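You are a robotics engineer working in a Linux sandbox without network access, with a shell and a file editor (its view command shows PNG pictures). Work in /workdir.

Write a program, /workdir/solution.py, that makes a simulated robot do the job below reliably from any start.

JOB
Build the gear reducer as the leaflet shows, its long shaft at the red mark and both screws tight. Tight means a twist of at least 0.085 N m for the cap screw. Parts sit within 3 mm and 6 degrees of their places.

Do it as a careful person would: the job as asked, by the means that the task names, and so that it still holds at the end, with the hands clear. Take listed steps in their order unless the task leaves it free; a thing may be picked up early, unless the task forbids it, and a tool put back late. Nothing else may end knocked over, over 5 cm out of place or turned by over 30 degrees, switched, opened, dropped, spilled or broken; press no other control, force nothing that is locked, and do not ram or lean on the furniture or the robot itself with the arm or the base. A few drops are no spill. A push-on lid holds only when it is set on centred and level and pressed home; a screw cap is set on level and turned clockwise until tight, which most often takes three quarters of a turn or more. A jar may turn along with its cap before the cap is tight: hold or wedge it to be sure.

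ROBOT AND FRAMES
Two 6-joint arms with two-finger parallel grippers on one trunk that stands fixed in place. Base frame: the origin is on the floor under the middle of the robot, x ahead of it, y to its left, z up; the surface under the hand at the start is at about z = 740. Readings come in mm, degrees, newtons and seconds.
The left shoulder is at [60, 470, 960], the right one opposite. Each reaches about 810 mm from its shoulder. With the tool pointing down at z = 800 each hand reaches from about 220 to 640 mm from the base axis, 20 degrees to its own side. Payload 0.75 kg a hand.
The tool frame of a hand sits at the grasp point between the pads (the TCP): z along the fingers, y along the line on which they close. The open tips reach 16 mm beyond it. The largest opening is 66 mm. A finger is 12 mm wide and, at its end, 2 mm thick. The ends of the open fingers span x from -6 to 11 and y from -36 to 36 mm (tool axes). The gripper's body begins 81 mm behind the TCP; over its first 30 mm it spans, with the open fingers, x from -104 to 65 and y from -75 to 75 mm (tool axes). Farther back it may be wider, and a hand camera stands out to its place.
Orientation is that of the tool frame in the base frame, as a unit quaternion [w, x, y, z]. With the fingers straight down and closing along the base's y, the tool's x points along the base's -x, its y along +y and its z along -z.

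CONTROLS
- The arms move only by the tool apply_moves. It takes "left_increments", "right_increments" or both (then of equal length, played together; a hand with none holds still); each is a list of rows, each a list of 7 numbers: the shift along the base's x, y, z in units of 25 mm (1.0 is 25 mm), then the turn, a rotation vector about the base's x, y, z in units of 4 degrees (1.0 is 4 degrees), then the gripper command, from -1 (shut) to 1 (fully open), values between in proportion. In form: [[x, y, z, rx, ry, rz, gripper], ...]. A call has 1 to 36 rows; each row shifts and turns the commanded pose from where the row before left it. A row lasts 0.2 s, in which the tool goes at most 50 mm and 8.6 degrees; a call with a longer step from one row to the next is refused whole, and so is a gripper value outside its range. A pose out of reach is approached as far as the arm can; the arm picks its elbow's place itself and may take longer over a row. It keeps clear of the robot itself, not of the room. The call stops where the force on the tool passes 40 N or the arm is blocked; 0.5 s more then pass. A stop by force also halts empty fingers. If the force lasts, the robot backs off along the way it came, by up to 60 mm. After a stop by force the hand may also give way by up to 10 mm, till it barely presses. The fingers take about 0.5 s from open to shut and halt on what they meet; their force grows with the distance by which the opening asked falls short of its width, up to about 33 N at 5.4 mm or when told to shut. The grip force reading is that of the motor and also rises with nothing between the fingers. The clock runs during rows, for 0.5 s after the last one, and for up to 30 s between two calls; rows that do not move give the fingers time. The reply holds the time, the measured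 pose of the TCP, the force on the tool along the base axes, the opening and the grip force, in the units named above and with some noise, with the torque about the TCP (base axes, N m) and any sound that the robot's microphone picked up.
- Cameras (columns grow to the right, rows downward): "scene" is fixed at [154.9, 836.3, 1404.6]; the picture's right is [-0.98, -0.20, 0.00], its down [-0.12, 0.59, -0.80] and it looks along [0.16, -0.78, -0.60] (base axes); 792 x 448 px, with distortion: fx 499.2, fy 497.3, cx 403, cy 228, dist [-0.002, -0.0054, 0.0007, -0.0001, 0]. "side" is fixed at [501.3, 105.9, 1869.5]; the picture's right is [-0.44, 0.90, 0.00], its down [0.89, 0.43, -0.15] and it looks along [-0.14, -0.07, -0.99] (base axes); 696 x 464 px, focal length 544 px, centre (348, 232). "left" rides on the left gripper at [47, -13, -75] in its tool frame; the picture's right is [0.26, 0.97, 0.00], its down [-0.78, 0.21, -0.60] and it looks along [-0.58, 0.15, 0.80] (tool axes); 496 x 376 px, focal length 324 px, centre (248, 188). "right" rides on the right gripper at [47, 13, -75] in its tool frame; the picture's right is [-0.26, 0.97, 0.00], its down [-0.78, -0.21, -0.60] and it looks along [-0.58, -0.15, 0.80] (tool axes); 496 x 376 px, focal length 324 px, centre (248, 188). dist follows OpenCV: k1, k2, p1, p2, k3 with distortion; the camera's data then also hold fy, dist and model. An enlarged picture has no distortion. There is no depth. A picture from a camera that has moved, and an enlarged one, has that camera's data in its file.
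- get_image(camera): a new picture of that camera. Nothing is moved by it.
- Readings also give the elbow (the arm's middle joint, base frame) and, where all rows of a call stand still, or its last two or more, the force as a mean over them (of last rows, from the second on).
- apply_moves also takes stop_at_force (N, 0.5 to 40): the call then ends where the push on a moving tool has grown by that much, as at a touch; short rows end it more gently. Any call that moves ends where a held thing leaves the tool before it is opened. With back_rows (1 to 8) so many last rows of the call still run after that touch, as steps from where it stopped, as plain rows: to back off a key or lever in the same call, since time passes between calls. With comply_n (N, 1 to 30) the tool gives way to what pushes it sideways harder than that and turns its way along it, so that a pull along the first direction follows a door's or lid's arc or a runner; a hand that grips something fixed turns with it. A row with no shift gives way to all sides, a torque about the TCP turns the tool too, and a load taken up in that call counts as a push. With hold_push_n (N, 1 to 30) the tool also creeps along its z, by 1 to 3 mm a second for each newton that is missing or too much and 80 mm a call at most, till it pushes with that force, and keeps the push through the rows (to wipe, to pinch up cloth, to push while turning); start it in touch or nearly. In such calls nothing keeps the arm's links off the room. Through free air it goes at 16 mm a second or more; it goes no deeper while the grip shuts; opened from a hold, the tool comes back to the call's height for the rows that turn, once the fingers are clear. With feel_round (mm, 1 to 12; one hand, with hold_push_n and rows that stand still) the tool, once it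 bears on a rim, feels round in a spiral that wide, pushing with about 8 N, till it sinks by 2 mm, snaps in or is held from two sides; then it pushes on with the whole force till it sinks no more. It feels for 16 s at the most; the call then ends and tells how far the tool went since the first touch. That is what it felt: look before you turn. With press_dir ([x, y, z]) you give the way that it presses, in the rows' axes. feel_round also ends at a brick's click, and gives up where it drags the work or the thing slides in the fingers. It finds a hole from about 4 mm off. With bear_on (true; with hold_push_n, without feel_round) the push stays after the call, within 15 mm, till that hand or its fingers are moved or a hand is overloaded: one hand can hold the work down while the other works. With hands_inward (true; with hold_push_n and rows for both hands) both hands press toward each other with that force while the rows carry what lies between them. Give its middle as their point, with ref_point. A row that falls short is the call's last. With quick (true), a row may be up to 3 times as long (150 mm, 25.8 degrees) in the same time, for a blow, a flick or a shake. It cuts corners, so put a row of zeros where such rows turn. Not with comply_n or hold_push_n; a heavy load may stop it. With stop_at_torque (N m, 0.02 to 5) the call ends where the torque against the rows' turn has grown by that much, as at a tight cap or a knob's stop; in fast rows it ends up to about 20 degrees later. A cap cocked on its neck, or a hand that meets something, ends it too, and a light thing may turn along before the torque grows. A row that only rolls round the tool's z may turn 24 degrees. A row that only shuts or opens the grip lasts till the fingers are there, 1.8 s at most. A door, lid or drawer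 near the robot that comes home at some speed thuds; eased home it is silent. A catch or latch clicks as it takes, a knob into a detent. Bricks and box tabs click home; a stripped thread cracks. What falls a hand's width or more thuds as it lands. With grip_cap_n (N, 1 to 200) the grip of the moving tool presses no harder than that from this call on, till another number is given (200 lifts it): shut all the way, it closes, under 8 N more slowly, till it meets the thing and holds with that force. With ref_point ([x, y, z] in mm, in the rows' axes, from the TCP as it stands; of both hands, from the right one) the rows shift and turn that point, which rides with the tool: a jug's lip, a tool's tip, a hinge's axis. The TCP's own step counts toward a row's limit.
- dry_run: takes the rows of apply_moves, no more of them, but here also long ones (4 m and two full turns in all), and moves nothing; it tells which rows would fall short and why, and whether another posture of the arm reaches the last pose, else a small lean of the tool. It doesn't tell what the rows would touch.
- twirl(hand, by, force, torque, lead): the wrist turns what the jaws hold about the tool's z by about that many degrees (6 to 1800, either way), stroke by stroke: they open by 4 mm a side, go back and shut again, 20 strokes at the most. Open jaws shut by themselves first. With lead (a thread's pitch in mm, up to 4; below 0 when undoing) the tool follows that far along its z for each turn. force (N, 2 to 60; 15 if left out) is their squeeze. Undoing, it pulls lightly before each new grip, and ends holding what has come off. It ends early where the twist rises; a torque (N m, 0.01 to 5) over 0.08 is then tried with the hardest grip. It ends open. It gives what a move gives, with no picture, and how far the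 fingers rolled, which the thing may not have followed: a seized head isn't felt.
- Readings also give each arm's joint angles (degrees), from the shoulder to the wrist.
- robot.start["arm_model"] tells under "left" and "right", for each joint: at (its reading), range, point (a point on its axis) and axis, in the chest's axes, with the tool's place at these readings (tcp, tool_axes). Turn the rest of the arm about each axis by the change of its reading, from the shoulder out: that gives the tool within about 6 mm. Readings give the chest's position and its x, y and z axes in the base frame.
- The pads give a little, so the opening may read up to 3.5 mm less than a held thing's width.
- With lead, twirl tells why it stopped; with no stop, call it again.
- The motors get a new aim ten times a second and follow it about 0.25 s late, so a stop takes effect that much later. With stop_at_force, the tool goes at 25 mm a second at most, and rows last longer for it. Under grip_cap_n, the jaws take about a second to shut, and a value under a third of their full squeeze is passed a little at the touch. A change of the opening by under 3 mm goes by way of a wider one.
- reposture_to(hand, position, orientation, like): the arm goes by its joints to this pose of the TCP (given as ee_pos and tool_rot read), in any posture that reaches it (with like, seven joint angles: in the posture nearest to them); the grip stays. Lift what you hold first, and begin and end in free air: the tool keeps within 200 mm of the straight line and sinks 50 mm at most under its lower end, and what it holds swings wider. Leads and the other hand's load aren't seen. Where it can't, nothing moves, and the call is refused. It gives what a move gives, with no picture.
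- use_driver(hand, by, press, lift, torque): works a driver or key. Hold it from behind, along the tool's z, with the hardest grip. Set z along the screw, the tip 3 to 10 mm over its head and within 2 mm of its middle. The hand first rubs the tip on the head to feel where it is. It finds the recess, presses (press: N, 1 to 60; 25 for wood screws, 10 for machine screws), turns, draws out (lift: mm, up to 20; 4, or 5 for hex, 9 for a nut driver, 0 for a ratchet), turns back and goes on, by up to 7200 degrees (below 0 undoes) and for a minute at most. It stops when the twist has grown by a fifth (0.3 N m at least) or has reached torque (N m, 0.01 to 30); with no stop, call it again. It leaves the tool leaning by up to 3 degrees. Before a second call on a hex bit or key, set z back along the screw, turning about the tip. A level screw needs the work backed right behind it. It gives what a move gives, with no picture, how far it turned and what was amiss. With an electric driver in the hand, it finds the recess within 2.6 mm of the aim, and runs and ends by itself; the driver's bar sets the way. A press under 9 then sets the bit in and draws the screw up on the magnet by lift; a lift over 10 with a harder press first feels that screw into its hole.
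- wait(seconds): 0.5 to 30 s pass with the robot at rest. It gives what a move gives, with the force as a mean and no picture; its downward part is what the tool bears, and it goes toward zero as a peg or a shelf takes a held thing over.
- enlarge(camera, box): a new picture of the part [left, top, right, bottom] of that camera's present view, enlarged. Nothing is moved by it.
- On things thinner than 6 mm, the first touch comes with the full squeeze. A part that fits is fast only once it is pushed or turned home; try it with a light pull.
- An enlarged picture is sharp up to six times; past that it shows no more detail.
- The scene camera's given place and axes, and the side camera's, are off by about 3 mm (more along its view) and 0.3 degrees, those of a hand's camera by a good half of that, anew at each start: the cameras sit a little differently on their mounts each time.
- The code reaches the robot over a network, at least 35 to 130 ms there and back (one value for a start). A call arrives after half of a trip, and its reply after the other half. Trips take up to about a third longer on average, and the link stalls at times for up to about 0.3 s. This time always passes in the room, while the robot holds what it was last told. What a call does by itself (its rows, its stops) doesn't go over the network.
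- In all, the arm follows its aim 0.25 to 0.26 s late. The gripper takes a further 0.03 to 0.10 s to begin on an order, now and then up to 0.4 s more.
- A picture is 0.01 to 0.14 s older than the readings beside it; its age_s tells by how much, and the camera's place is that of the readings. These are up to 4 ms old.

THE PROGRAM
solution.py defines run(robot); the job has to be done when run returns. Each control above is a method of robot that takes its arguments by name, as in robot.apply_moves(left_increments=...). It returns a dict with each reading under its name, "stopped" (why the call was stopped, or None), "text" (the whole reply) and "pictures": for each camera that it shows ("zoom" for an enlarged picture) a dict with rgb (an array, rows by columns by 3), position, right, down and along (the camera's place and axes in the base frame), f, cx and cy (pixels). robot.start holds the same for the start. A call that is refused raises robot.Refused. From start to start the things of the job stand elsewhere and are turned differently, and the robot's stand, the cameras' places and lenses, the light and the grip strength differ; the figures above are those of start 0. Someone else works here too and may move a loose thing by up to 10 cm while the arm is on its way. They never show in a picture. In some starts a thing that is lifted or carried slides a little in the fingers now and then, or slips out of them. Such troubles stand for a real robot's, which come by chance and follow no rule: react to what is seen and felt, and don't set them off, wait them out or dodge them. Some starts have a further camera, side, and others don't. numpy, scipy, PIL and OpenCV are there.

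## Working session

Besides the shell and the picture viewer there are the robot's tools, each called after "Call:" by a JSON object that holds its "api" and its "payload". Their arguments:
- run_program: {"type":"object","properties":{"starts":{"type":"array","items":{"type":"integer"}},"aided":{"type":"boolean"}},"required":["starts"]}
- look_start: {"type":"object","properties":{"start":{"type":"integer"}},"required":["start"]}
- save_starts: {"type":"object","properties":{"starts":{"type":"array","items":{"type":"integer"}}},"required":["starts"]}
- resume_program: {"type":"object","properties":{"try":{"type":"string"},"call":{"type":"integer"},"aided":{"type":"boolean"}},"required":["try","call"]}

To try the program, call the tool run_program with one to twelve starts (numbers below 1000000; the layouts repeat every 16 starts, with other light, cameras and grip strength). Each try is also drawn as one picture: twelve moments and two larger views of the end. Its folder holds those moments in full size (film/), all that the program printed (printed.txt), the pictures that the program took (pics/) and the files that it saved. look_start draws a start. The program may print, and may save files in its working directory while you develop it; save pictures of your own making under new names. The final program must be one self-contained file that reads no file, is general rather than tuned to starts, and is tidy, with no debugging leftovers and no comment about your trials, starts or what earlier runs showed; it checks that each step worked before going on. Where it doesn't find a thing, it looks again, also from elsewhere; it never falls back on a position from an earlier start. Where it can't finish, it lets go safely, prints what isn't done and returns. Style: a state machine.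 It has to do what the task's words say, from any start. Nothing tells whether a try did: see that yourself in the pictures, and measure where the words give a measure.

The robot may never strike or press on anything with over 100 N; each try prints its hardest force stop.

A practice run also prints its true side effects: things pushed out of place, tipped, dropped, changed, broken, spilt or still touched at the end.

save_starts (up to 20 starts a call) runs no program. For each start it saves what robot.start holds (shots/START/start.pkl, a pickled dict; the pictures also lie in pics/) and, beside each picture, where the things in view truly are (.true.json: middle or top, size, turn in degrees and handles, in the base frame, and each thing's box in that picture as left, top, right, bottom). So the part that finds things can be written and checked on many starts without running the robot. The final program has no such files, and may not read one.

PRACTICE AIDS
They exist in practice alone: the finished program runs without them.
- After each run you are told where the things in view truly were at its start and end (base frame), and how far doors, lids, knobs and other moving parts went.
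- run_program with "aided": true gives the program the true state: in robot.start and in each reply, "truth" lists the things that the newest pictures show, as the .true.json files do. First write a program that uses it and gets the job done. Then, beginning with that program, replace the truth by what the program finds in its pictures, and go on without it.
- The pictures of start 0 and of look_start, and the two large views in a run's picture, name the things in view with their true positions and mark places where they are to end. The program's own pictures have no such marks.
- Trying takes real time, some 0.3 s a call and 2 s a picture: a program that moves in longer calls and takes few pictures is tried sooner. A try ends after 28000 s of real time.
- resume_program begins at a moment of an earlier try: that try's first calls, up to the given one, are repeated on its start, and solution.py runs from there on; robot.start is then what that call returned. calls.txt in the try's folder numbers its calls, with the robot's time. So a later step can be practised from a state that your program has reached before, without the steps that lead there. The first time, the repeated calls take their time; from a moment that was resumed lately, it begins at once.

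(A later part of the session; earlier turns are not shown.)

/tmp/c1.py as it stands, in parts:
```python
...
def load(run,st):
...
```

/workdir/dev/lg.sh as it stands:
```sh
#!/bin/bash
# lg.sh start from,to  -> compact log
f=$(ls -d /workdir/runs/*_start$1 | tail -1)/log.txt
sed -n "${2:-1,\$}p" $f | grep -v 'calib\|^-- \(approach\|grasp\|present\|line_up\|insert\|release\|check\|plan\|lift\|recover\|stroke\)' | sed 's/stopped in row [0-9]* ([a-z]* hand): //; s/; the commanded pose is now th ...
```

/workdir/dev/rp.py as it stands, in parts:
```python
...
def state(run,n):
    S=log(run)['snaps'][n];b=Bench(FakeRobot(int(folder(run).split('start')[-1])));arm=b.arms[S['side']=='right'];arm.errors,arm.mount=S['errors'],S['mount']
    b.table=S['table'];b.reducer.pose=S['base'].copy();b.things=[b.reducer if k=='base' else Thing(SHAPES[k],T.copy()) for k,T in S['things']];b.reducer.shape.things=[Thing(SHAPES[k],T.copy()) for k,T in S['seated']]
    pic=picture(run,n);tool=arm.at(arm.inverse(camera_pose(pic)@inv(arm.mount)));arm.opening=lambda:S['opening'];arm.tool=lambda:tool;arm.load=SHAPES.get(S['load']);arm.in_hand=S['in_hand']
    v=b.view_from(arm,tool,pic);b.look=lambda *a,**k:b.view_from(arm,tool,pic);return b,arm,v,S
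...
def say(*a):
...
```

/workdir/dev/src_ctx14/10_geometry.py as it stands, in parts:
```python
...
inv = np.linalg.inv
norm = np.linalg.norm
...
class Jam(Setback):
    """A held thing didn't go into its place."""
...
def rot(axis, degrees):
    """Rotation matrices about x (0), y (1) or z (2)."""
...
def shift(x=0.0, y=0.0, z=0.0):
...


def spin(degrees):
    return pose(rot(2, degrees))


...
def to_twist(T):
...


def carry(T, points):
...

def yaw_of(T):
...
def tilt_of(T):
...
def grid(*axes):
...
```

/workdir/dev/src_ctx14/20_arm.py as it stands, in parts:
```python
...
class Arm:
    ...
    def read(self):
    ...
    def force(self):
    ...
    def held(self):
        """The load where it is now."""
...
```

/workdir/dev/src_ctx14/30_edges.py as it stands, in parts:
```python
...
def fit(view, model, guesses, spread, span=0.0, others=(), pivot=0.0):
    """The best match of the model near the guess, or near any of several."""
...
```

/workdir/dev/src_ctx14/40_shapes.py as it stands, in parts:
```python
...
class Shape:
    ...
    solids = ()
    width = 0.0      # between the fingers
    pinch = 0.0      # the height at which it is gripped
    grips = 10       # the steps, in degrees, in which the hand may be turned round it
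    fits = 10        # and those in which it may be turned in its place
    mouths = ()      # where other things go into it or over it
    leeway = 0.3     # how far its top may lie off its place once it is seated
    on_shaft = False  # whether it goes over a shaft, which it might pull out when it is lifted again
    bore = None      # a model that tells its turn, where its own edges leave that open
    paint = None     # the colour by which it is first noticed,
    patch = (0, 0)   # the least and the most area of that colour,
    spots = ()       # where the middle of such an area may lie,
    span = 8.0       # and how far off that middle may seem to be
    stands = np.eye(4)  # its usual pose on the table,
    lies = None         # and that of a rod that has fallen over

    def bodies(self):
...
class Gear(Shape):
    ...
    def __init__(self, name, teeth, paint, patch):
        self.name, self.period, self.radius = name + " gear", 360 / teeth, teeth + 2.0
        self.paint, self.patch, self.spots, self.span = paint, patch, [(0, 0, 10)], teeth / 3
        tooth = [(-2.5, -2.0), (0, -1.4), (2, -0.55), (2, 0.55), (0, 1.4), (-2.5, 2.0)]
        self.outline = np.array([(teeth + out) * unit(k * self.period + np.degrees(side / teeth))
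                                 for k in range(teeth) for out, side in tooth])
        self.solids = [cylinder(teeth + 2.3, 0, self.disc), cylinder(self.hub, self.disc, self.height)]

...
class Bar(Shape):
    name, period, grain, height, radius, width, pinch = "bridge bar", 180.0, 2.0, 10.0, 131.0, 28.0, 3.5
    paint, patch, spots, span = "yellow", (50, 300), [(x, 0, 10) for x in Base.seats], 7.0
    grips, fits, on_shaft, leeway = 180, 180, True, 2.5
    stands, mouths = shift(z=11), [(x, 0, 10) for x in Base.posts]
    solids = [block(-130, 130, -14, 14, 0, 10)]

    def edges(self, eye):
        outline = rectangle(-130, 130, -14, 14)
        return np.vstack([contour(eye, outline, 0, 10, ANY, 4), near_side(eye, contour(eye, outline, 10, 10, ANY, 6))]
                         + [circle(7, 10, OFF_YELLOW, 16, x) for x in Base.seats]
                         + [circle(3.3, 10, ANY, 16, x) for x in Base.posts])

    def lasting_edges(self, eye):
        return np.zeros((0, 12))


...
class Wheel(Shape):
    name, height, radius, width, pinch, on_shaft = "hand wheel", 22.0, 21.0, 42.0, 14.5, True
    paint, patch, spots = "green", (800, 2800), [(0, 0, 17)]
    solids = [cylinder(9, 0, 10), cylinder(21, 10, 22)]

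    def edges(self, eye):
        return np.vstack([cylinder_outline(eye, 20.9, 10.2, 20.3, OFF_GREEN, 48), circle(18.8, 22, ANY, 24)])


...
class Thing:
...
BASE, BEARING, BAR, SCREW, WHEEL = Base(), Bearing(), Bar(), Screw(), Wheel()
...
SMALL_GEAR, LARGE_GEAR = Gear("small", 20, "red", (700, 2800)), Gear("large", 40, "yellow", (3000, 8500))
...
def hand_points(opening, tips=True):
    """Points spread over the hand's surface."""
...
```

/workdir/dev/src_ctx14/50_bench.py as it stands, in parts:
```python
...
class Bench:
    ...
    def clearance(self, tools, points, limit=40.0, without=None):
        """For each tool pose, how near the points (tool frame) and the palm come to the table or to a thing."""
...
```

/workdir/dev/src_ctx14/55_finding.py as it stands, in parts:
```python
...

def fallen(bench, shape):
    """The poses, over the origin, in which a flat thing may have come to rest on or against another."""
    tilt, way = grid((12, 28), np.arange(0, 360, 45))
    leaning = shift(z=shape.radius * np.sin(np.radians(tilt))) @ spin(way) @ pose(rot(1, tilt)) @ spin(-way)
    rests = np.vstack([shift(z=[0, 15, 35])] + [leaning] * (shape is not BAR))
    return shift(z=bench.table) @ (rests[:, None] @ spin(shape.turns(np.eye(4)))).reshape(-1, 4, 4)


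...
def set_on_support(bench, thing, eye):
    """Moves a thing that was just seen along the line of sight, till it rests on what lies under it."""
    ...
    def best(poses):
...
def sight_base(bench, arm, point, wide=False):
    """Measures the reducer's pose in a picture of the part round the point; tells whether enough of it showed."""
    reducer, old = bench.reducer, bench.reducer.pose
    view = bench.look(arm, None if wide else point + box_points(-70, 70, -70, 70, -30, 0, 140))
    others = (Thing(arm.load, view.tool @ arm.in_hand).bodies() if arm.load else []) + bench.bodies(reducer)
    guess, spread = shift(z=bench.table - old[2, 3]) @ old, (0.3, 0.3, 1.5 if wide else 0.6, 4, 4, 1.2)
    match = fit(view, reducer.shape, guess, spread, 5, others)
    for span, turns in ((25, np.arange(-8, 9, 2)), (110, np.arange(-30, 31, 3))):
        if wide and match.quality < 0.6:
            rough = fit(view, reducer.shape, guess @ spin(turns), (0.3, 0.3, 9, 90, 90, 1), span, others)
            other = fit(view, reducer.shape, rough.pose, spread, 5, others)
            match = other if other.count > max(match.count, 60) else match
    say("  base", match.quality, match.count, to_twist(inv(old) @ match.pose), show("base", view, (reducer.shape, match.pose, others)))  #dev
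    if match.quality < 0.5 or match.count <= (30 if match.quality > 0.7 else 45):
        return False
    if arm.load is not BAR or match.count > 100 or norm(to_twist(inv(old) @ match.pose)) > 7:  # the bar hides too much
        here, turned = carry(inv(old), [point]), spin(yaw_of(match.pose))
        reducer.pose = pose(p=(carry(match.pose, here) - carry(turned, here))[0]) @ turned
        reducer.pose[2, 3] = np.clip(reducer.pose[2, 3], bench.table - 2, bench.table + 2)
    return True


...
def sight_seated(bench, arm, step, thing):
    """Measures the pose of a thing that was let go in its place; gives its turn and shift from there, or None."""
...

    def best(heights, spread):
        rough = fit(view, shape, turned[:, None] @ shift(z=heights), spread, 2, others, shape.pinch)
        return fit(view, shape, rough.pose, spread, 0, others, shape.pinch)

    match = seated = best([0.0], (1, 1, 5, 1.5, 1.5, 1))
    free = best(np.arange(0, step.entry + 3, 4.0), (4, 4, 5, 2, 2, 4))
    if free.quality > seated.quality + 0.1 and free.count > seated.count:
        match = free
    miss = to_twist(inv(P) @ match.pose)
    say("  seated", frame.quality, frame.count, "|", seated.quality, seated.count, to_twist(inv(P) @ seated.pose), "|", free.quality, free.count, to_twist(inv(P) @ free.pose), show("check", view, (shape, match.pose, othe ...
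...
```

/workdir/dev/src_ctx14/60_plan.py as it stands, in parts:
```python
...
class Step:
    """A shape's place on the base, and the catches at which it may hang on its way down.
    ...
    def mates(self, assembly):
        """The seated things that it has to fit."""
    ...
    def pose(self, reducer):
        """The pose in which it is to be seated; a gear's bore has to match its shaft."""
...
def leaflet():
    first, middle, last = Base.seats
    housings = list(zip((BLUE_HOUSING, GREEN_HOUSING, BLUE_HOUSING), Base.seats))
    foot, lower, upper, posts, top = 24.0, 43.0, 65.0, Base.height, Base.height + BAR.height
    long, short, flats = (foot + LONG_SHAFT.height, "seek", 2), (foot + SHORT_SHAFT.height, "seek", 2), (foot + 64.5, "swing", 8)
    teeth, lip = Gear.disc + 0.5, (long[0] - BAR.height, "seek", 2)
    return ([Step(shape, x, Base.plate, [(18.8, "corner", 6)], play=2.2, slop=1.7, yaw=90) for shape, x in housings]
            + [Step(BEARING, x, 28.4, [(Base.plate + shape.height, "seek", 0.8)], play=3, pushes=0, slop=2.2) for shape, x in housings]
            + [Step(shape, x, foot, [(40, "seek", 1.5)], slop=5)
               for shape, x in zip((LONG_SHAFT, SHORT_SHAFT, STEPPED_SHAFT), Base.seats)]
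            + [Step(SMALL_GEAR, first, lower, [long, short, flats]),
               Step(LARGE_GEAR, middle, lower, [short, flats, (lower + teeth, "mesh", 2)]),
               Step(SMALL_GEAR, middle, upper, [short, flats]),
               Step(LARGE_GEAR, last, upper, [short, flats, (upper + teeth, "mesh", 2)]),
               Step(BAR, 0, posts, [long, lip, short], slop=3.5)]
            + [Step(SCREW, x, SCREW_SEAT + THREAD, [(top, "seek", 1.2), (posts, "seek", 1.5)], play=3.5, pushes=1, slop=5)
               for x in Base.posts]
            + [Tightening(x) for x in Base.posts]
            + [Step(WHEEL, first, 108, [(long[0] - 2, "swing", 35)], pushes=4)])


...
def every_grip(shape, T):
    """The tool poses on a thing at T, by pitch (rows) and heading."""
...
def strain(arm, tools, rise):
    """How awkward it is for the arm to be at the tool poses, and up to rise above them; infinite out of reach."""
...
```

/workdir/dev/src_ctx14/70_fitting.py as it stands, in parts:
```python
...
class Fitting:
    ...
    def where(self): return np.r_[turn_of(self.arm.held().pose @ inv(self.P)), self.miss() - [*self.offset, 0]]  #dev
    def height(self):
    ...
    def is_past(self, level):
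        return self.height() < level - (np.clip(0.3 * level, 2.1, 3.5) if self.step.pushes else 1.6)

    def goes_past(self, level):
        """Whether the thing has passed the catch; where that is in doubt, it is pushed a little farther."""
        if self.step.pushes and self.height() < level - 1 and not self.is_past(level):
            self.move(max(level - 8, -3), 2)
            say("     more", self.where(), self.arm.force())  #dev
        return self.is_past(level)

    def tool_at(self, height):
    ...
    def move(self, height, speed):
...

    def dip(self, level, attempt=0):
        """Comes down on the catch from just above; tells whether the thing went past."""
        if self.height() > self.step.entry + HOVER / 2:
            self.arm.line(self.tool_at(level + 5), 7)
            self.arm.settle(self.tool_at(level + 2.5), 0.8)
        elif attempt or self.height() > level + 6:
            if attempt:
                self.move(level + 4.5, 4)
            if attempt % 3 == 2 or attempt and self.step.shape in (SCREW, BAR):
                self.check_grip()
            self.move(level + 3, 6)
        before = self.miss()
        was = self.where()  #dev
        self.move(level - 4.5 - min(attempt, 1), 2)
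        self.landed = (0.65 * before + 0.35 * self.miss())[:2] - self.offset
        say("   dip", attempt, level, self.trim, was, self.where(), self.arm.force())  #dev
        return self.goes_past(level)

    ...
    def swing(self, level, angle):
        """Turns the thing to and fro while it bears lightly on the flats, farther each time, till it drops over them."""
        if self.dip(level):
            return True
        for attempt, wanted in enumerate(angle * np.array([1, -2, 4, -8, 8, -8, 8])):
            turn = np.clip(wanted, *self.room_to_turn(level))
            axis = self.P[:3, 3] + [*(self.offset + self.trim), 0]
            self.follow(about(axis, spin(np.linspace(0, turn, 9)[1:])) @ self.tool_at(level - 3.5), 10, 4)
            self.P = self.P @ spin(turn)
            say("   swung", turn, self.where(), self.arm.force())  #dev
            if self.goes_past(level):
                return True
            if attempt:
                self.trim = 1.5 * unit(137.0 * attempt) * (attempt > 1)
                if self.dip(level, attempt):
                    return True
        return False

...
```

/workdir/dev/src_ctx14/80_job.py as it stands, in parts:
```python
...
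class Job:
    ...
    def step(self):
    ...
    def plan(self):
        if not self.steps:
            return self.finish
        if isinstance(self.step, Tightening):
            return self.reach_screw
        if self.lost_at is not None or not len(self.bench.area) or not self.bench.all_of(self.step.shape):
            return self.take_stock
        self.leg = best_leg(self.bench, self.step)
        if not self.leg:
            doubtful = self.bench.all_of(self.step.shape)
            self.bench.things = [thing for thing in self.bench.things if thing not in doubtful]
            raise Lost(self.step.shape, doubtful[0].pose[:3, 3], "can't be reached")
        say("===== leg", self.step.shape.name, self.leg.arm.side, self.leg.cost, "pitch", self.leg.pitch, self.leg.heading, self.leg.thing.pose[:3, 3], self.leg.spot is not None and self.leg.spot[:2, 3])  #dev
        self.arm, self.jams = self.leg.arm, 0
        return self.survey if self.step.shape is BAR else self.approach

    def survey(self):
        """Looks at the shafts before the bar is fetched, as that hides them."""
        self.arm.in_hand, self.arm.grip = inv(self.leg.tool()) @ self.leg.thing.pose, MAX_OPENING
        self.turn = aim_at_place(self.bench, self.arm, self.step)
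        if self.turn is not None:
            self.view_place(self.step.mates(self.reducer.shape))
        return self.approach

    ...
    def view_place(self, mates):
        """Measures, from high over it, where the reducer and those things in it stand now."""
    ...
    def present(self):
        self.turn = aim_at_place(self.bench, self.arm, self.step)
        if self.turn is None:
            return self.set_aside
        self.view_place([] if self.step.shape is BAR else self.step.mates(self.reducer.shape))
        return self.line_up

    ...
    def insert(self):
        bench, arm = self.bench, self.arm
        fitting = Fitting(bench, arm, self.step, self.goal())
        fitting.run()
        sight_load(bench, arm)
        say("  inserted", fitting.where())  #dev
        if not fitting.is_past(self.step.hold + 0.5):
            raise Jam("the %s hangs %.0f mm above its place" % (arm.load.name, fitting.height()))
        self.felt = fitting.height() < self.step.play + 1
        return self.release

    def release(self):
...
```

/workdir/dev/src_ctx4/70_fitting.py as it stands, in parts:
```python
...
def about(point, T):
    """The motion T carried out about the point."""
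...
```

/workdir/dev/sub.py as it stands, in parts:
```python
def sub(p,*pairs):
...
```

```bash
cd /workdir; cat > /tmp/e1.py <<'E'
exec(open('/workdir/dev/sub.py').read())
sub('src/40_shapes.py',
("""    bore = None      # a model""","""    hides = False     # whether, in the hand, it hides too much of the reducer
    bore = None      # a model"""),
("""        self.name, self.period, self.radius = name + " gear", 360 / teeth, teeth + 2.0
""","""        self.name, self.period, self.radius, self.hides = name + " gear", 360 / teeth, teeth + 2.0, teeth > 30
"""),
("    grips, fits, on_shaft, leeway = 180, 180, True, 2.5\n","    grips, fits, on_shaft, hides, leeway = 180, 180, True, True, 2.5\n"),
("""    name, height, radius, width, pinch, on_shaft = "hand wheel", 22.0, 21.0, 42.0, 14.5, True
""","""    name, height, radius, width, pinch, on_shaft, hides = "hand wheel", 22.0, 21.0, 42.0, 14.5, True, True
"""))
sub('src/55_finding.py',
("""def fallen(bench, shape):
    \"\"\"The poses, over the origin, in which a flat thing may have come to rest on or against another.\"\"\"
    tilt, way = grid((12, 28), np.arange(0, 360, 45))
    leaning = shift(z=shape.radius * np.sin(np.radians(tilt))) @ spin(way) @ pose(rot(1, tilt)) @ spin(-way)
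    rests = np.vstack([shift(z=[0, 15, 35])] + [leaning] * (shape is not BAR))
""","""def leaning(*tilts):
    \"\"\"Turns about the origin that tip the vertical by these angles, to every side.\"\"\"
    tilt, way = grid(tilts, np.arange(0, 360, 45))
    return spin(way) @ pose(rot(1, tilt)) @ spin(-way)


def fallen(bench, shape):
    \"\"\"The poses, over the origin, in which a flat thing may have come to rest on or against another.\"\"\"
    propped = [shift(z=shape.radius * np.sin(np.radians(tilt))) @ leaning(tilt) for tilt in (12, 28) if shape is not BAR]
    rests = np.vstack([shift(z=[0, 15, 35])] + propped)
"""),
("    if arm.load is not BAR or match.count > 100 or norm(to_twist(inv(old) @ match.pose)) > 7:  # the bar hides too much\n",
 "    if not (arm.load and arm.load.hides) or match.count > 180 or norm(to_twist(inv(old) @ match.pose)) > 11:\n"),
("""    def best(heights, spread):
        rough = fit(view, shape, turned[:, None] @ shift(z=heights), spread, 2, others, shape.pinch)
        return fit(view, shape, rough.pose, spread, 0, others, shape.pinch)

    match = seated = best([0.0], (1, 1, 5, 1.5, 1.5, 1))
    free = best(np.arange(0, step.entry + 3, 4.0), (4, 4, 5, 2, 2, 4))
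    if free.quality > seated.quality + 0.1 and free.count > seated.count:
        match = free
""","""    def best(poses, heights, spread):
        rough = fit(view, shape, poses[..., None, :, :] @ shift(z=heights), spread, 2, others, shape.pinch)
        return fit(view, shape, rough.pose, spread, 0, others, shape.pinch)

    match = seated = best(turned, [0.0], (1, 1, 5, 1.5, 1.5, 1))
    free = best(turned, np.arange(0, step.entry + 3, 4.0), (4, 4, 5, 2, 2, 4))
    if shape.bore and max(seated.quality, free.quality) < 0.7:  # it may be wedged, with its shaft leaning in the bearing
        bearing = carry(P, [[0, 0, 34 - step.place[2, 3]]])[0]
        wedged = best(about(bearing, leaning(7, 15, 26))[:, None] @ turned, [0.0, 5.0, 10.0, 17.0], (5, 5, 5, 3, 3, 4))
        free = max(free, wedged, key=lambda option: option.count)
    if free.quality > seated.quality + 0.1 and free.count > seated.count:
        match = free
"""))
sub('src/70_fitting.py',
("(np.clip(0.3 * level, 2.1, 3.5) if self.step.pushes else 1.6)","(np.clip(0.3 * level, 2.1, 5.5) if self.step.pushes else 1.6)"),
("""        \"\"\"Whether the thing has passed the catch; where that is in doubt, it is pushed a little farther.\"\"\"
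        if self.step.pushes and self.height() < level - 1 and not self.is_past(level):
            self.move(max(level - 8, -3), 2)
            say("     more", self.where(), self.arm.force())  #dev
""","""        \"\"\"Whether the thing has passed the catch; where that is in doubt, it is pushed farther while it yields.\"\"\"
        for yielded, depth in ((1, 8), (3.3, 12)):
            if self.step.pushes and self.height() < level - yielded and not self.is_past(level):
                self.move(max(level - depth, -3), 2.5)
                say("     more", self.where(), self.arm.force())  #dev
"""),
("""        elif attempt or self.height() > level + 6:
            if attempt:
""","""        elif attempt or self.height() > level + 6:
            self.slide_down(level + 14)
            if attempt:
"""),
("""    def dip(self, level, attempt=0):
""","""    def slide_down(self, height):
        \"\"\"Goes down in steps to below that height, which is no lower than the next catch.\"\"\"
        while self.height() > height:
            before = self.height()
            self.move(before - 11, 6)
            say("   down", self.where(), self.arm.force())  #dev
            if self.height() > before - 2.5:
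                raise Jam("the %s sticks on its way down" % self.step.shape.name)

    def dip(self, level, attempt=0):
"""),
("@ self.tool_at(level - 3.5), 10, 4)","@ self.tool_at(bearing), 10, 4)"),
("""            axis = self.P[:3, 3] + [*(self.offset + self.trim), 0]
""","""            axis, bearing = self.P[:3, 3] + [*(self.offset + self.trim), 0], np.clip(self.height() - 2.5, level - 6, level - 3.5)
"""))
sub('src/60_plan.py',
("""Step(LARGE_GEAR, middle, lower, [short, flats, (lower + teeth, "mesh", 2)]),""","""Step(LARGE_GEAR, middle, lower, [short, flats, (lower + teeth, "mesh", 2)], pushes=1),"""),
("""Step(LARGE_GEAR, last, upper, [short, flats, (upper + teeth, "mesh", 2)]),""","""Step(LARGE_GEAR, last, upper, [short, flats, (upper + teeth, "mesh", 2)], pushes=1),"""))
sub('src/80_job.py',
("        return self.survey if self.step.shape is BAR else self.approach","        return self.survey if self.step.shape.hides and self.leg.spot is None else self.approach"),
('"""Looks at the shafts before the bar is fetched, as that hides them."""','"""Looks at the place before a thing is fetched that will hide it."""'),
("        self.view_place([] if self.step.shape is BAR else self.step.mates(self.reducer.shape))","        self.view_place([] if self.step.shape.hides else self.step.mates(self.reducer.shape))"),
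("""            raise Jam("the %s hangs %.0f mm above its place" % (arm.load.name, fitting.height()))
""","""            raise Jam("the %s hangs %.0f mm above its place" % (arm.load.name, fitting.height()))
        if tilt_of(arm.held().pose) > 14:
            raise Jam("the %s has tipped over" % arm.load.name)
"""))
E
python3 /tmp/e1.py; cat dev/lib.py | head -20; cat > /tmp/t1.py <<'E'
exec(open('/workdir/dev/rp.py').read())
import time
steps=leaflet()
for run,k,ps in (('026:233',12,(630,632,634)),('026:225',10,(514,516,518,520,736,738)),('026:231',12,(796,)),('025:203',10,(576,))):
    for p in ps:
        b,arm,v,S=state(run,p);st=steps[k];th=Thing(st.shape,st.pose(b.reducer));t=time.time();m=sight_seated(b,arm,st,th);print(run,p,None if m is None else np.round(m,1),round(time.time()-t,1))
E
OMP_NUM_THREADS=1 python3 /tmp/t1.py | cut -c1-200
```

```text
import sys,pickle,glob,json,time; sys.path.insert(0,'/workdir/dev')
for f in sorted(glob.glob('/workdir/src/*.py')): exec(compile(open(f).read(),f,'exec'))
from mont import mont
np.set_printoptions(suppress=True,precision=2,linewidth=170)
def overlay(v,model,T,others=(),s=1.0,im=None,gamma=.8):
    if im is None: im=cv2.resize((255*(v.rgb/255)**gamma).astype(np.uint8),None,fx=s,fy=s,interpolation=cv2.INTER_CUBIC)
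    E=visible_edges(v,model,T,list(others))
    if len(E)==0: return im
    L=inv(v.T)@T;scale=v.focal/carry(L,E[:,:3])[:,2].mean();noise=np.hypot(.45,.1*scale)
    f,n,c=v.search(L,E,max(2,.4*model.grain*scale),max(2,.8*scale));U=v.project(carry(L,E[:,:3]));good=(abs(((f-U)*n).sum(1))<2*noise)&(c>5)
    for u,g in zip((U+.5)*s-.5,good): cv2.circle(im,tuple(np.round(u*8).astype(int)),9,(0,255,255) if g else (255,0,255),-1,cv2.LINE_AA,3)
    return im
def run_pics(folder):
    out=[]
    for f in sorted(glob.glob(f'/workdir/runs/{folder}/pics/*.png')):
        d=json.load(open(f[:-4]+'.json'));d['rgb']=cv2.imread(f)[:,:,::-1].copy();d['file']=f;out.append(d)
    return out
def shapefit(V,Ts,make,p,fixed=(),reaches=(3,2,2),tilt=10,dz=10):
    keys=[k for k in p if k not in fixed];x=np.r_[[p[k] for k in keys],np.zeros(6*len(V))];p0=x[:len(keys)].copy();T00=list(Ts)
    for reach in reaches:
  seated 0.85 33 | 0.42 54 [-0.68 -0.93 -2.95 -1.02 -2.14  0.57] | 0.86 114 [ 2.48 -6.39  1.27 -3.03 -1.72  3.24]  
026:233 630 [ 2.5 -6.4  1.3 -3.  -1.7  3.2] 3.1
  seated 0.7 85 | 0.58 86 [ 2.    0.58  1.99 -3.94 -0.78 -0.57] | 0.87 136 [ 1.68 -6.98  1.79 -4.12 -0.59  3.34]  
026:233 632 [ 1.7 -7.   1.8 -4.1 -0.6  3.3] 2.8
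  seated 0.96 55 | 0.54 79 [-0.16  0.68  1.6  -3.8  -1.65 -0.54] | 0.86 138 [ 1.87 -6.8   1.67 -3.89 -1.61  3.62]  
026:233 634 [ 1.9 -6.8  1.7 -3.9 -1.6  3.6] 2.9
  seated 0.82 9 | 0.24 10 [0.09 0.93 5.53 0.74 2.11 1.06] | 0.38 46 [-4.76 23.89 -4.73  8.88 -2.87 17.26]  
026:225 514 None 2.4
  seated 0.51 122 | 0.23 31 [ 0.33 -1.29  4.33 -0.48  3.03 -0.8 ] | 0.27 38 [ 2.87 -3.13 -3.82  1.67  2.34  3.73]  
026:225 516 None 2.8
  seated 0.51 82 | 0.3 31 [ 1.3  -1.62 -2.56  2.42  0.15  0.58] | 0.37 40 [17.27 -4.76 -7.21  4.2  -1.74 13.71]  
026:225 518 None 2.8
  seated 0.5 119 | 0.29 38 [ 1.29  1.36  3.09 -0.4   2.68 -0.05] | 0.39 53 [ 8.19 -0.22  0.51 -0.88 -0.21  6.85]  
026:225 520 None 2.7
  seated 0.41 107 | 0.23 30 [ 0.35 -2.25 -5.26  0.56  0.53 -0.51] | 0.56 75 [-2.29 34.87  2.67  5.33 -1.22  1.42]  
026:225 736 [-2.3 34.9  2.7  5.3 -1.2  1.4] 2.5
  seated 0.4 73 | 0.22 25 [-0.54 -0.2   2.71  1.4   0.13 -0.93] | 0.66 78 [-2.18 37.4   2.24  3.19 -1.87  1.1 ]  
026:225 738 [-2.2 37.4  2.2  3.2 -1.9  1.1] 2.8
  seated 0.84 27 | 0.86 107 [-0.08 -0.42 -0.31 -0.58  0.35 -0.68] | 0.86 107 [-0.08 -0.43 -0.31 -0.57  0.35 -0.68]  
026:231 796 [-0.1 -0.4 -0.3 -0.6  0.4 -0.7] 0.6
  seated 0.94 44 | 0.82 84 [ 0.3  -1.12  5.51  1.32  0.43 -0.11] | 0.82 84 [ 0.3  -1.13  5.51  1.32  0.43 -0.12]  
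025:203 576 [ 0.3 -1.1  5.5  1.3  0.4 -0.1] 0.7
```

```bash
cd /workdir; python3 - <<'E'
exec(open('/workdir/dev/sub.py').read())
sub('src/80_job.py',("[] if self.step.shape.hides else","[] if self.step.shape is BAR else"))
E
s=238; f=$(ls -d runs/026*_start$s | tail -1); n=$(grep -n "===== leg screw" $f/log.txt | sed -n 2p | cut -d: -f1); dev/lg.sh $s $n,$((n+130)) 170 | grep -v '^identify.* 0\.[0-4][0-9]* 0\.[0-9]* \[\|^touch' | head -64
```

```text
===== leg screw right 8.8 pitch 15 40 [611.9 -327.3 742.4] [350 -25]
inspect screw 0.62 31 [-0.1 0 0 -3.8 -4 -0.1] -103.43 p746 []
grasp [-0.3 0 0.3 -0.2 2.6 -2.3] 8.4
-- set_down r screw t 1165.2 call 753
held 0.8 37 [1.3 -2.5 0 -0.8 -0.4 2.1] 7.9 p756
held 0.78 36 [0 0 0 0 0 0.1] 7.9 p759
stood [-0.2 -0.1 0.1 1.4 -1.7 1.2]
inspect screw 0.39 27 [5.2 2.4 0 5.2 8.8 0.1] 20.12 p769 []
inspect screw 0.13 9 [0 -0.2 0 -8.5 13.7 0 ] 20.11 p771 []
!!!! Lost("the screw isn't where it was")
-- take_stock r screw t 1196.9 call 771
identify screw 0.84 0.84 0.8 0.8 [347.7 -23.2 763.1] 41.18 115.51 p776
stock []
===== leg screw left 36.02 pitch 90 350 [348.5 -22.4 760.8] [339.5 268.2]
inspect screw 0.66 33 [-171.1 1.7 -52.8 7.1 1.6 42.5] -140.21 p780 []
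!!!! 'the screw has moved'
!!!! Lost("the screw can't be reached")
-- take_stock l screw t 1214.5 call 780
identify screw 0.86 0.86 0.8 0.8 [349.8 -24.7 758.5] 45.94 111.6 p786
stock []
===== leg screw left 35.69 pitch 90 350 [349.8 -24.7 758.3] [339.5 268.2]
inspect screw 0.77 46 [-0.3 -20.8 30.4 13.5 5.1 5.5] 69.94 p790 []
!!!! 'the screw has moved'
===== leg screw right 33.75 pitch 90 330 [346.2 -20.6 744.4] [314.5 -43.2]
inspect screw 0.93 39 [3.5 3 30 -2.6 -0.1 -1 ] 99.67 p793 []
grasp [-0.1 0.3 0 1.4 -0.2 1.7] 8.5
-- set_down r screw t 1255.6 call 800
held 0.93 25 [-5.7 -7.1 -0.1 0.2 -1.3 1.6] 8.4 p803
held 0.73 22 [-1.1 -0.5 0 0.1 -0.3 0.2] 8.4 p806
stood [0 0 0 0.4 -1.4 -0.9]
inspect screw 0.58 35 [-11.2 -3 0.1 1 -6.7 -0.9] 122.72 p817 []
===== leg screw left 8.71 pitch -35 120 [316.4 -44.9 734.9] False
inspect screw 0.71 49 [9.1 4 0 -2.4 6.6 1.2] 121.77 p820 []
!!!! 'the screw has moved'
===== leg screw left 10.73 pitch -35 120 [314.7 -45.7 741.2] False
inspect screw 0.76 51 [0.1 0.1 30 -0.2 0.5 1.3] 151.8 p822 []
grasp [-0.1 0.1 -0.4 -0.1 -0.6 -0.1] 8.6
held 1 29 [0.2 2.1 0 -0.3 0.5 0.1] 8.6 p831
base 0 0 [0 0 0 0 0 1.2] p832
base 0.8 250 [0 0 0.3 -0.1 -0.8 1.4] p835
part bridge bar 1 12 [-1.4 0.5 102.1] 179.35 was [-1.4 -0.5] 179.59 p836
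held 0.97 29 [0.4 -1.2 0 0.1 0.2 0.1] 8.6 p839
base 0 0 [0 0 0 0 0 -0.3] p840
part bridge bar 1 15 [-0.1 1.6 101.2] 179.46 was [-1.4 -0.5] 179.59 p841
dip 0 29.5 [0 0] [0.3 0 0.1 -0.3 0 32.5] [0.4 -0.1 0 -0.1 1.4 25.3] [0.3 -0.7 0.9]
held 0.96 26 [-4.2 -2.2 0 0 -0.4 -0.8] 8.6 p845
dip 0 19.5 [0 0] [-4.3 -0.7 0 -0.3 -2.2 24.6] [-0.2 -0.1 0 -1.1 -1.5 15.8] [-5.7 3.2 0.7]
held 0.97 31 [-0.9 -0.1 0 0.1 0 0.3] 8.6 p847
down [-0.2 -0.3 -0.3 0.7 -2.4 9.2] [-2.1 1.6 2.3]
down [-0.3 -0.2 0 -0.5 -1.4 -1.4] [-3.2 1.4 0.1]
held 1 27 [-1 -0.1 0 0.1 1.2 0.7] 8.5 p850
inserted [-1.3 0.1 0 -0.1 -1 -0.7]
seated 0 0 | 0.96 44 [0.1 0.3 0 -1.5 0.3 -1 ] | 0.98 45 [0.2 0.9 0 -1.9 0.4 -1.2] p854 []
-- reach_screw l screw t 1344.8 call 853
===== strokes right 0 177.97 -102.03
base 0.86 119 [0 0.1 -0.3 0.1 0.2 -0.7] p857
part screw 0.91 42 [-118.1 0 114.5] 170.15 was [-118 0] 170.15 p859
part screw 0.91 42 [-118.5 -0.6 115.1] 170.15 was [-118.1 0 ] 170.15 p861
stroke 7.05 279.71 279.71 8.6 [0 0.3 -5.1] [-0.01, -0.04, 0.01] None
part screw 0.91 42 [-118.3 -0.1 114.6] 170.15 was [-118.2 -0.2] 170.15 p869
stroke 6.62 559.09 279.38 8.5 [5.8 4.4 0.8] [-0.09, 0.15, 0.01] None
part screw 0.8 37 [-118.5 0.1 113.6] 170.15 was [-118.3 -0.1] 170.15 p875
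stroke 5.64 839 279.91 8.9 [6.9 5.5 -0.7] [0.05, 0.01, 0] None
part screw 0.91 42 [-118.5 0.9 112.5] 170.15 was [-118.3 0.1] 170.15 p882
```

```bash
cd /workdir; s=230; f=$(ls -d runs/026*_start$s | tail -1); n=$(grep -n "screw doesn't sit" $f/log.txt | head -1 | cut -d: -f1); dev/lg.sh $s $((n-10)),$((n+40)) 200 | head -36
```

```text
down [0.1 -0.2 0.2 -2.5 0.3 1.8] [1 1.1 1.5]
held 0.67 16 [-17.9 -8.5 1.9 0.2 -0.7 5.6] 8.7 p338
inserted [8.9 17.5 2.1 -15 6.3 9.7]
seated 0.93 25 | 0.15 7 [-0.1 0.1 0 -1 0 -0.2] | 0.23 7 [-1.3 -1.2 0 -0.1 -0.9 -0.3] p342 []
seated 0.96 46 | 0.35 16 [-1 -1.5 0 2.3 -1.8 -2 ] | 0.23 14 [1.2 0.2 0 0.5 -0.3 23.1] p344 []
seated 0.97 58 | 0.09 4 [0 0 0 -1.8 3.5 0.2] | 0.11 7 [4.2 4.4 0.1 -3.7 5.3 24.1] p346 []
seated 0.94 50 | 0.35 16 [-0.2 -1 0 3.2 1.4 -1.3] | 0.5 18 [-11 -9.7 0.6 7.5 -5.9 -3.1] p348 []
part bridge bar 0.82 56 [-1.7 3.9 102.4] -178.43 was [-0.5 0.6] -179.55 p349
!!!! Setback("the screw doesn't sit in its place")
===== leg screw right 2.67 pitch 5 140 [459.9 -173.4 808.6] False
inspect screw 0.15 10 [0.8 -0.9 0 6.8 0.5 -0.2] -139.15 p352 []
inspect screw 0.28 17 [1.2 0.6 0 -1.6 -2.2 0 ] -139.26 p354 []
!!!! Lost("the screw isn't where it was")
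-- take_stock r screw t 537 call 354
inspect screw 0.33 16 [1.7 -0.2 0 -4.4 -13 0.5] -114.84 p358 []
inspect screw 0 0 [0 0 0 0 0 0] -114.84 p359 []
identify screw 0.46 0.46 0.35 0.35 [433.8 -91.8 768.2] -94.43 84.64 p360
identify screw 0.57 0.57 0.33 0.33 [446.5 -67.5 736.4] 77.42 108.66 p361
identify screw 0.55 0.55 0.23 0.22 [447.1 -44.8 734.7] 65.92 119.64 p362
identify screw 0.82 0.82 0.76 0.76 [436 -161.8 766.4] 63.19 102.65 p363
identify screw 0.49 0.5 0.3 0.3 [444.1 -130.5 734.8] 0 2.33 p364
stock []
!!!! Lost("the screw can't be reached")
-- take_stock r screw t 545.9 call 364
inspect screw 0.33 16 [1.6 -0.1 0 -4.4 -13.1 0.4] -114.84 p368 []
inspect screw 0 0 [0 0 0 0 0 0] -114.84 p369 []
identify screw 0.54 0.54 0.32 0.35 [432.5 -78.2 773 ] 114.97 97.12 p370
identify screw 0.49 0.55 0.37 0.37 [428.7 -135 777.4] 108.58 109.45 p371
identify screw 0.51 0.51 0.24 0.24 [451.5 -57.6 724.3] 79.68 103.41 p372
identify screw 0.84 0.84 0.69 0.69 [436 -161.9 766.4] 61.99 104.68 p373
identify screw 0.6 0.6 0.54 0.54 [459.5 -160.7 708.5] 78.53 46.01 p374
identify screw 0.47 0.46 0.35 0.35 [426.3 -146.9 762.9] -0.01 4.43 p375
identify screw 0.6 0.6 0.53 0.53 [642.9 -55 706.1] 71.3 90.27 p376
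identify small gear 0.42 0.42 0.31 0.31 [448.1 73 726.8] -3.42 3.14 p379
inspect screw 0.33 16 [1.9 -0.3 0 -3.5 -12.1 0.6] -114.84 p380 []
identify screw 0.59 0.59 0.29 0.29 [443.5 -116.5 740.7] 71.66 117.89 p381
```

```bash
cd /workdir; python3 dev/ov.py 2 0.9 026:230:358,363; cat > /tmp/t2.py <<'E'
exec(open('/workdir/dev/rp.py').read())
b,arm,v,S=state('026:230',368)
b2,_,_,S2=state('026:230',363)
T=[T for tag,items in S2['shown'] for n,a,T in items][0]
th=Thing(SCREW,T.copy());set_on_support(b,th,state('026:230',363)[2].T[:3,3]);b.things.append(th)
print(np.round(inv(b.reducer.pose)@th.pose,2),b.reducer.pose[:3,3],yaw_of(b.reducer.pose))
for a in b.arms:
    tools=every_grip(SCREW,th.pose);ok=np.abs(tools[...,2,1])<0.15
    st=strain(a,tools[ok],35)
    for gap in (7,4,2.5):
        room=b.clearance(tools[ok][np.isfinite(st)],hand_points(SCREW.width+2*gap),9,None) if np.isfinite(st).any() else []
        print(a.side,gap,ok.sum(),np.isfinite(st).sum(),np.round(np.sort(room)[::-1][:6],1))
E
OMP_NUM_THREADS=1 python3 /tmp/t2.py; sed -n '/    def clearance/,/^    def /p;/    def support/,/^    def /p' src/50_bench.py; sed -n '/^def hand_points/,/^def /p;/^def pinching/,/^def /p' src/*.py
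```

```text
[[  0.2   -0.41  -0.89 108.72]
 [ -0.09  -0.91   0.41 -35.91]
 [ -0.98  -0.    -0.22  28.38]
 [  0.     0.     0.     1.  ]] [475.18 -54.53 739.21] -91.98496525580772
left 7 52 0 []
left 4 52 0 []
left 2.5 52 0 []
right 7 52 2 [ -8.2 -12.9]
right 4 52 2 [ -8.2 -12.9]
right 2.5 52 2 [ -8.2 -12.9]
    def support(self, point, without=None):
        """The level of what lies under the point."""
        tops = [carry(T, solid.corners)[:, 2].max() for T, solid in self.bodies(without)
                if solid.hides(carry(inv(T), [[*point[:2], self.table]]), carry(inv(T), [[*point[:2], 2000]])[0], 0)[0]]
        return max([self.table] + [top for top in tops if top < point[2] + 12])

    # ---- looking

    def view_from(self, arm, tool, picture=None):
    def clearance(self, tools, points, limit=40.0, without=None):
        """For each tool pose, how near the points (tool frame) and the palm come to the table or to a thing."""
        world = carry(tools, points).reshape(-1, 3)
        nearest = np.minimum(np.minimum(world[:, 2] - self.table, limit), (world[:, ::2] - PLATFORM).max(1))
        for thing in self.things if len(world) else []:
            corners = surroundings(thing, limit)
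            around = within(world, corners.min(0), corners.max(0) + limit)
            for T, solid in thing.bodies() if len(around) and thing is not without else []:
                corners = carry(T, solid.corners)
                near = around[within(world[around], corners.min(0) - limit, corners.max(0) + limit)]
                nearest[near] = np.minimum(nearest[near], solid.depth(carry(inv(T), world[near])))
        spines = np.vstack([[0, 0, 0]] + [carry(T, solid.spine) for T, solid in self.bodies(without)])
        spines = carry(inv(tools), spines)[:, :, None]
        palm = np.maximum(PALM[:, ::2] - spines, spines - PALM[:, 1::2]).max(-1).min((1, 2)) - 6
        return np.minimum(nearest.reshape(len(tools), len(points)).min(-1), palm)

    def moving_points(self, arm):
def hand_points(opening, tips=True):
    """Points spread over the hand's surface."""
    points = [box_points(*box, 15) for box in PALM]
    points = [box[box[:, 2] >= box[:, 2].max() - 70] for box in points]
    for z in np.arange(16 if tips else 8, -72, -8):
        x0, x1, inner, outer = (np.interp(-z, -FINGER[:, 0], column) for column in FINGER.T[1:])
        ring = box_points(x0, x1, inner + opening / 2, outer + opening / 2, z, z, 12)
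        points += [ring, ring * [1, -1, 1]]
    return np.vstack(points)


# ---------------------------------------------------------------- what is known of the bench, and moving over it

DOWN = np.diag([-1.0, 1.0, -1.0])
TABLE = 740.0  # about; the calibration finds it
PLATFORM = (174.0, 830.0)  # the front and the top of the robot's own stand
LOOSELY = (6, 6, 90, 60, 60, 40)  # how far a fit may turn (degrees) and shift (mm) from its guess
ERROR_SPREAD = np.array([1.5] * 3 + [2.5] * 3 + [0.2] * 3 + [1.5] * 3 + [0.5, 0.5, 0.1, 5, 5, 2])  # of Arm.errors


def pinching(point, R):
def pinching(point, R):
    """The tool, turned by R, with the point between its fingers and toward the pads' lower corner."""
    pinch = PINCH - np.clip(6 * R[..., 2, :1], -3.5, 3.5) * [1, 0, 0]
    return pose(R, point - (R @ pinch[..., None])[..., 0])


def hand_pose(point, heading, pitch, lean=0.0):
```

View /tmp/a.png

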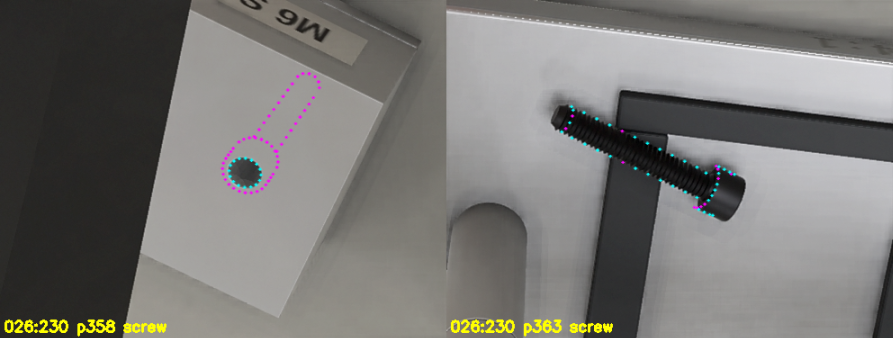

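```bash
cd /workdir; cat src/15_dev.py; cat dev/stub.py | head -60; sed -n 1,30p src/10_geometry.py; which pyflakes flake8 ruff pylint; python3 -c "import pyflakes" 
```

```text
#devblock
import pickle, time, os, traceback, re
np.set_printoptions(suppress=True, precision=1, linewidth=250)
MOVES = []; SNAPS = {}; LOG = []; ROBOT = []
def say(*a):
    if not LOG: LOG.append(open("log.txt", "w"))
    text = " ".join(str(round(float(x), 2) if isinstance(x, (float, np.floating)) else x) for x in a)
    LOG[0].write(re.sub(r"\[ +", "[", re.sub(r"(?<=\S)  +", " ", text)) + "\n"); LOG[0].flush()
def show(tag, v, *items):
    n = ROBOT[0].calls + 1
    SNAPS[n].setdefault("shown", []).append((tag, [(getattr(m, "name", ""), isinstance(m, Assembly), T) for m, T, _ in items]))
    return "[p%d]" % n
def snapshot(bench, arm):
    r = ROBOT[0]
    SNAPS[r.calls + 1] = dict(side=arm.side, errors=arm.errors.copy(), mount=arm.mount, opening=arm.opening(), load=arm.load and arm.load.name, in_hand=None if arm.in_hand is None else arm.in_hand.copy(), table=bench.table,
        base=bench.reducer.pose.copy(), things=[(t.shape.name, t.pose.copy()) for t in bench.things], seated=[(t.shape.name, t.pose.copy()) for t in bench.reducer.shape.things], truth=r.last.get("truth"))
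def truth_near(bench, thing):
    T = ROBOT[0].last.get("truth") or []; T = T["things"] if isinstance(T, dict) else T
    return [(t["centre"], t["yaw"], t["tilt"]) for t in T if t["name"].split()[-1] == thing.shape.name.split()[-1] and norm(np.array(t["centre"][:2]) - thing.pose[:2, 3]) < 35]
class Counted:
    def __init__(self, robot):
        self._robot, self.start, self.Refused, self.calls, self.last, self.t, self.stops = robot, robot.start, robot.Refused, 0, robot.start, 0, ""
        ROBOT[:] = [self]
    def __getattr__(self, name):
        def call(**k):
            self.calls += 1
            self.last = r = getattr(self._robot, name)(**k)
            self.t = r.get("t", self.t)
            if name == "apply_moves":
                extra = [l for l in r["text"].split("\n") if not re.match(r"(t|left_.*|right_.*|chest .*|truth):|.* joints allow a turn", l) and l != self.stops]
                for l in extra:
                    if l.startswith("stops so far"): self.stops = l
                if extra: say("      TEXT", self.calls, " | ".join(extra)[:260])
            return r
        return call
def dev_run(job):
    n = int(os.getcwd().split("start")[-1])
    if "dev_setup" in globals(): dev_setup(job, n)
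    try: job.run()
    except Exception: say(traceback.format_exc()); print(traceback.format_exc()[-400:])
    finally: pickle.dump(dict(moves=MOVES, snaps=SNAPS), open("log.pkl", "wb"))
#enddev
"""kinematic stub with an oracle for sight: catches crashes only"""
import sys,pickle,os,json,numpy as np,time
n=int(sys.argv[1]);ARGV=sys.argv;sys.argv=sys.argv[:1];__name__='stub'
exec(open('/workdir/dev/planall.py').read());world=layout(n%16)
for f in ['/workdir/src/15_dev.py']+ARGV[2:]: exec(open(f).read())
os.makedirs(f'/tmp/x_start{n}',exist_ok=True);os.chdir(f'/tmp/x_start{n}')
if not world.all_of(TOOL_BLOCK):
    P=upright([300,-500,740]);world.things+=[Thing(TOOL_BLOCK,P)]+[Thing(s,P@T) for s,T in COMES_WITH[TOOL_BLOCK]]
s0=pickle.load(open(f'/workdir/shots/{n%32}/start.pkl','rb'));rng=np.random.default_rng(n);P_FAIL=float(os.environ.get('FAIL',0))
class R:
    start=s0;Refused=EOFError
    def __init__(s): s.A={k:Arm(s,k) for k in('left','right')};s.T={k:a.read() for k,a in s.A.items()};s.o=dict(left=66,right=66);s.t=0;s.floor=None
    def rep(s,**k):
        r=dict(s0);r['t']=s.t;r['text']='t: 0'
        for a,T in s.T.items():
            x,y,z,w=Rotation.from_matrix(T[:3,:3]).as_quat();r[a+'_tool_rot']=[w,x,y,z];r[a+'_ee_pos']=T[:3,3].tolist();r[a+'_opening']=s.o[a]
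        r.update(k);return r
    def apply_moves(s,**k):
        for a,arm in s.A.items():
            for row in k.get(a+'_increments',[]):
                row=np.array(row);assert np.linalg.norm(row[:3])<=2 and np.linalg.norm(row[3:6])<=2.15*(3 if k.get('quick') else 1) and abs(row[6])<=1,row
                C=arm.command;arm.command=pose(Rotation.from_rotvec(row[3:6]*4,degrees=True).as_matrix()@C[:3,:3],C[:3,3]+25*row[:3]);s.o[a]=33*(row[6]+1) or JOB.step.shape.width-1;s.t+=.2
                q=arm.inverse(arm.command);q0=arm.inverse(s.T[a]);sag,f=arm.slack(q0);sag,f=arm.slack(q-sag);s.T[a]=arm.forward(np.clip(q0,q-sag-f,q-sag+f))
        s.t+=.6
        stopped="stub" if rng.random()<P_FAIL/5 else "torque" if "stop_at_torque" in k and rng.random()<.3 else None
        if stopped:
            for a,arm in s.A.items():
                if a+'_increments' in k: arm.command=s.T[a]
        if rng.random()<P_FAIL/10 and JOB.arm.load:
            s.o[JOB.arm.side]=0;s.drop(JOB.arm.load)
        return s.rep(stopped=stopped)
    def drop(s,shape):
        spots,c=free_spots(JOB.bench,shape);world.things.append(Thing(shape,pose(p=spots[rng.integers(len(spots))])@(shape.stands if shape.lies is None else shape.lies)))
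    def get_image(s,camera):
        r=s.enlarge(camera,0);r['pictures'][camera]=r['pictures']['zoom'];return r
    def enlarge(s,camera,box):
        C=s.T[camera]@s.A[camera].mount;p=dict(s0['pictures'][camera]);p.update(position=C[:3,3],right=C[:3,0],down=C[:3,1],along=C[:3,2]);return s.rep(pictures={'zoom':p})
def fit(v,m,g,*a,**k):
    g=np.reshape(g,(-1,4,4))
    if m is BASE: return Match(world.reducer.pose,.9,99,.9,np.eye(6))
    if rng.random()<P_FAIL:
        if JOB.leg and m is JOB.leg.thing.shape and JOB.leg.thing in JOB.bench.things and len(world.all_of(m))<2: world.things.append(Thing(m,JOB.leg.thing.pose))
        return Match(g[0],.1,3,.1,np.eye(6))
    return Match(g[len(g)//2],.9,99,.9,np.eye(6))
def notice(bench,arm,missing):
    v=bench.look(arm)
    for t in list(world.things):
        s=BASE if t is world.reducer else t.shape
        if s in missing() and v.inside(v.pixels([t.pose[:3,3]]),20)[0]:
            register(bench,Thing(s,t.pose),missing())
            for o in list(world.things):
                if o is not world.reducer and (o is t or o.shape in [x for x,_ in COMES_WITH.get(s,[])]): world.things.remove(o)
if P_FAIL:
    real=Fitting.is_past;Fitting.is_past=lambda s,l:real(s,l) and rng.random()>.3
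robot=Counted(R());JOB=Job(robot);t0=time.time();dev_run(JOB);print('sim',robot.t,'calls',robot.calls,'cpu',time.time()-t0)
from collections import Counter, namedtuple
from functools import cached_property, lru_cache
from itertools import chain, islice

import cv2
import numpy as np
from scipy.optimize import least_squares
from scipy.spatial import ConvexHull
from scipy.spatial.transform import Rotation

inv = np.linalg.inv
norm = np.linalg.norm


class Setback(Exception):
    """A step did not work out; the state machine decides what to do about it."""


class Lost(Setback):
    """A thing isn't where it was taken to be."""

    def __init__(self, shape, point, why):
        super().__init__("the %s %s" % (shape.name, why))
        self.point = point


class Slip(Lost):
    """A held thing has left the fingers."""

which: no pyflakes in (/usr/local/sbin:/usr/local/bin:/usr/sbin:/usr/bin:/sbin:/bin)
which: no flake8 in (/usr/local/sbin:/usr/local/bin:/usr/sbin:/usr/bin:/sbin:/bin)
which: no ruff in (/usr/local/sbin:/usr/local/bin:/usr/sbin:/usr/bin:/sbin:/bin)
which: no pylint in (/usr/local/sbin:/usr/local/bin:/usr/sbin:/usr/bin:/sbin:/bin)
Traceback (most recent call last):
  File "<string>", line 1, in <module>
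    import pyflakes
ModuleNotFoundError: No module named 'pyflakes'
```

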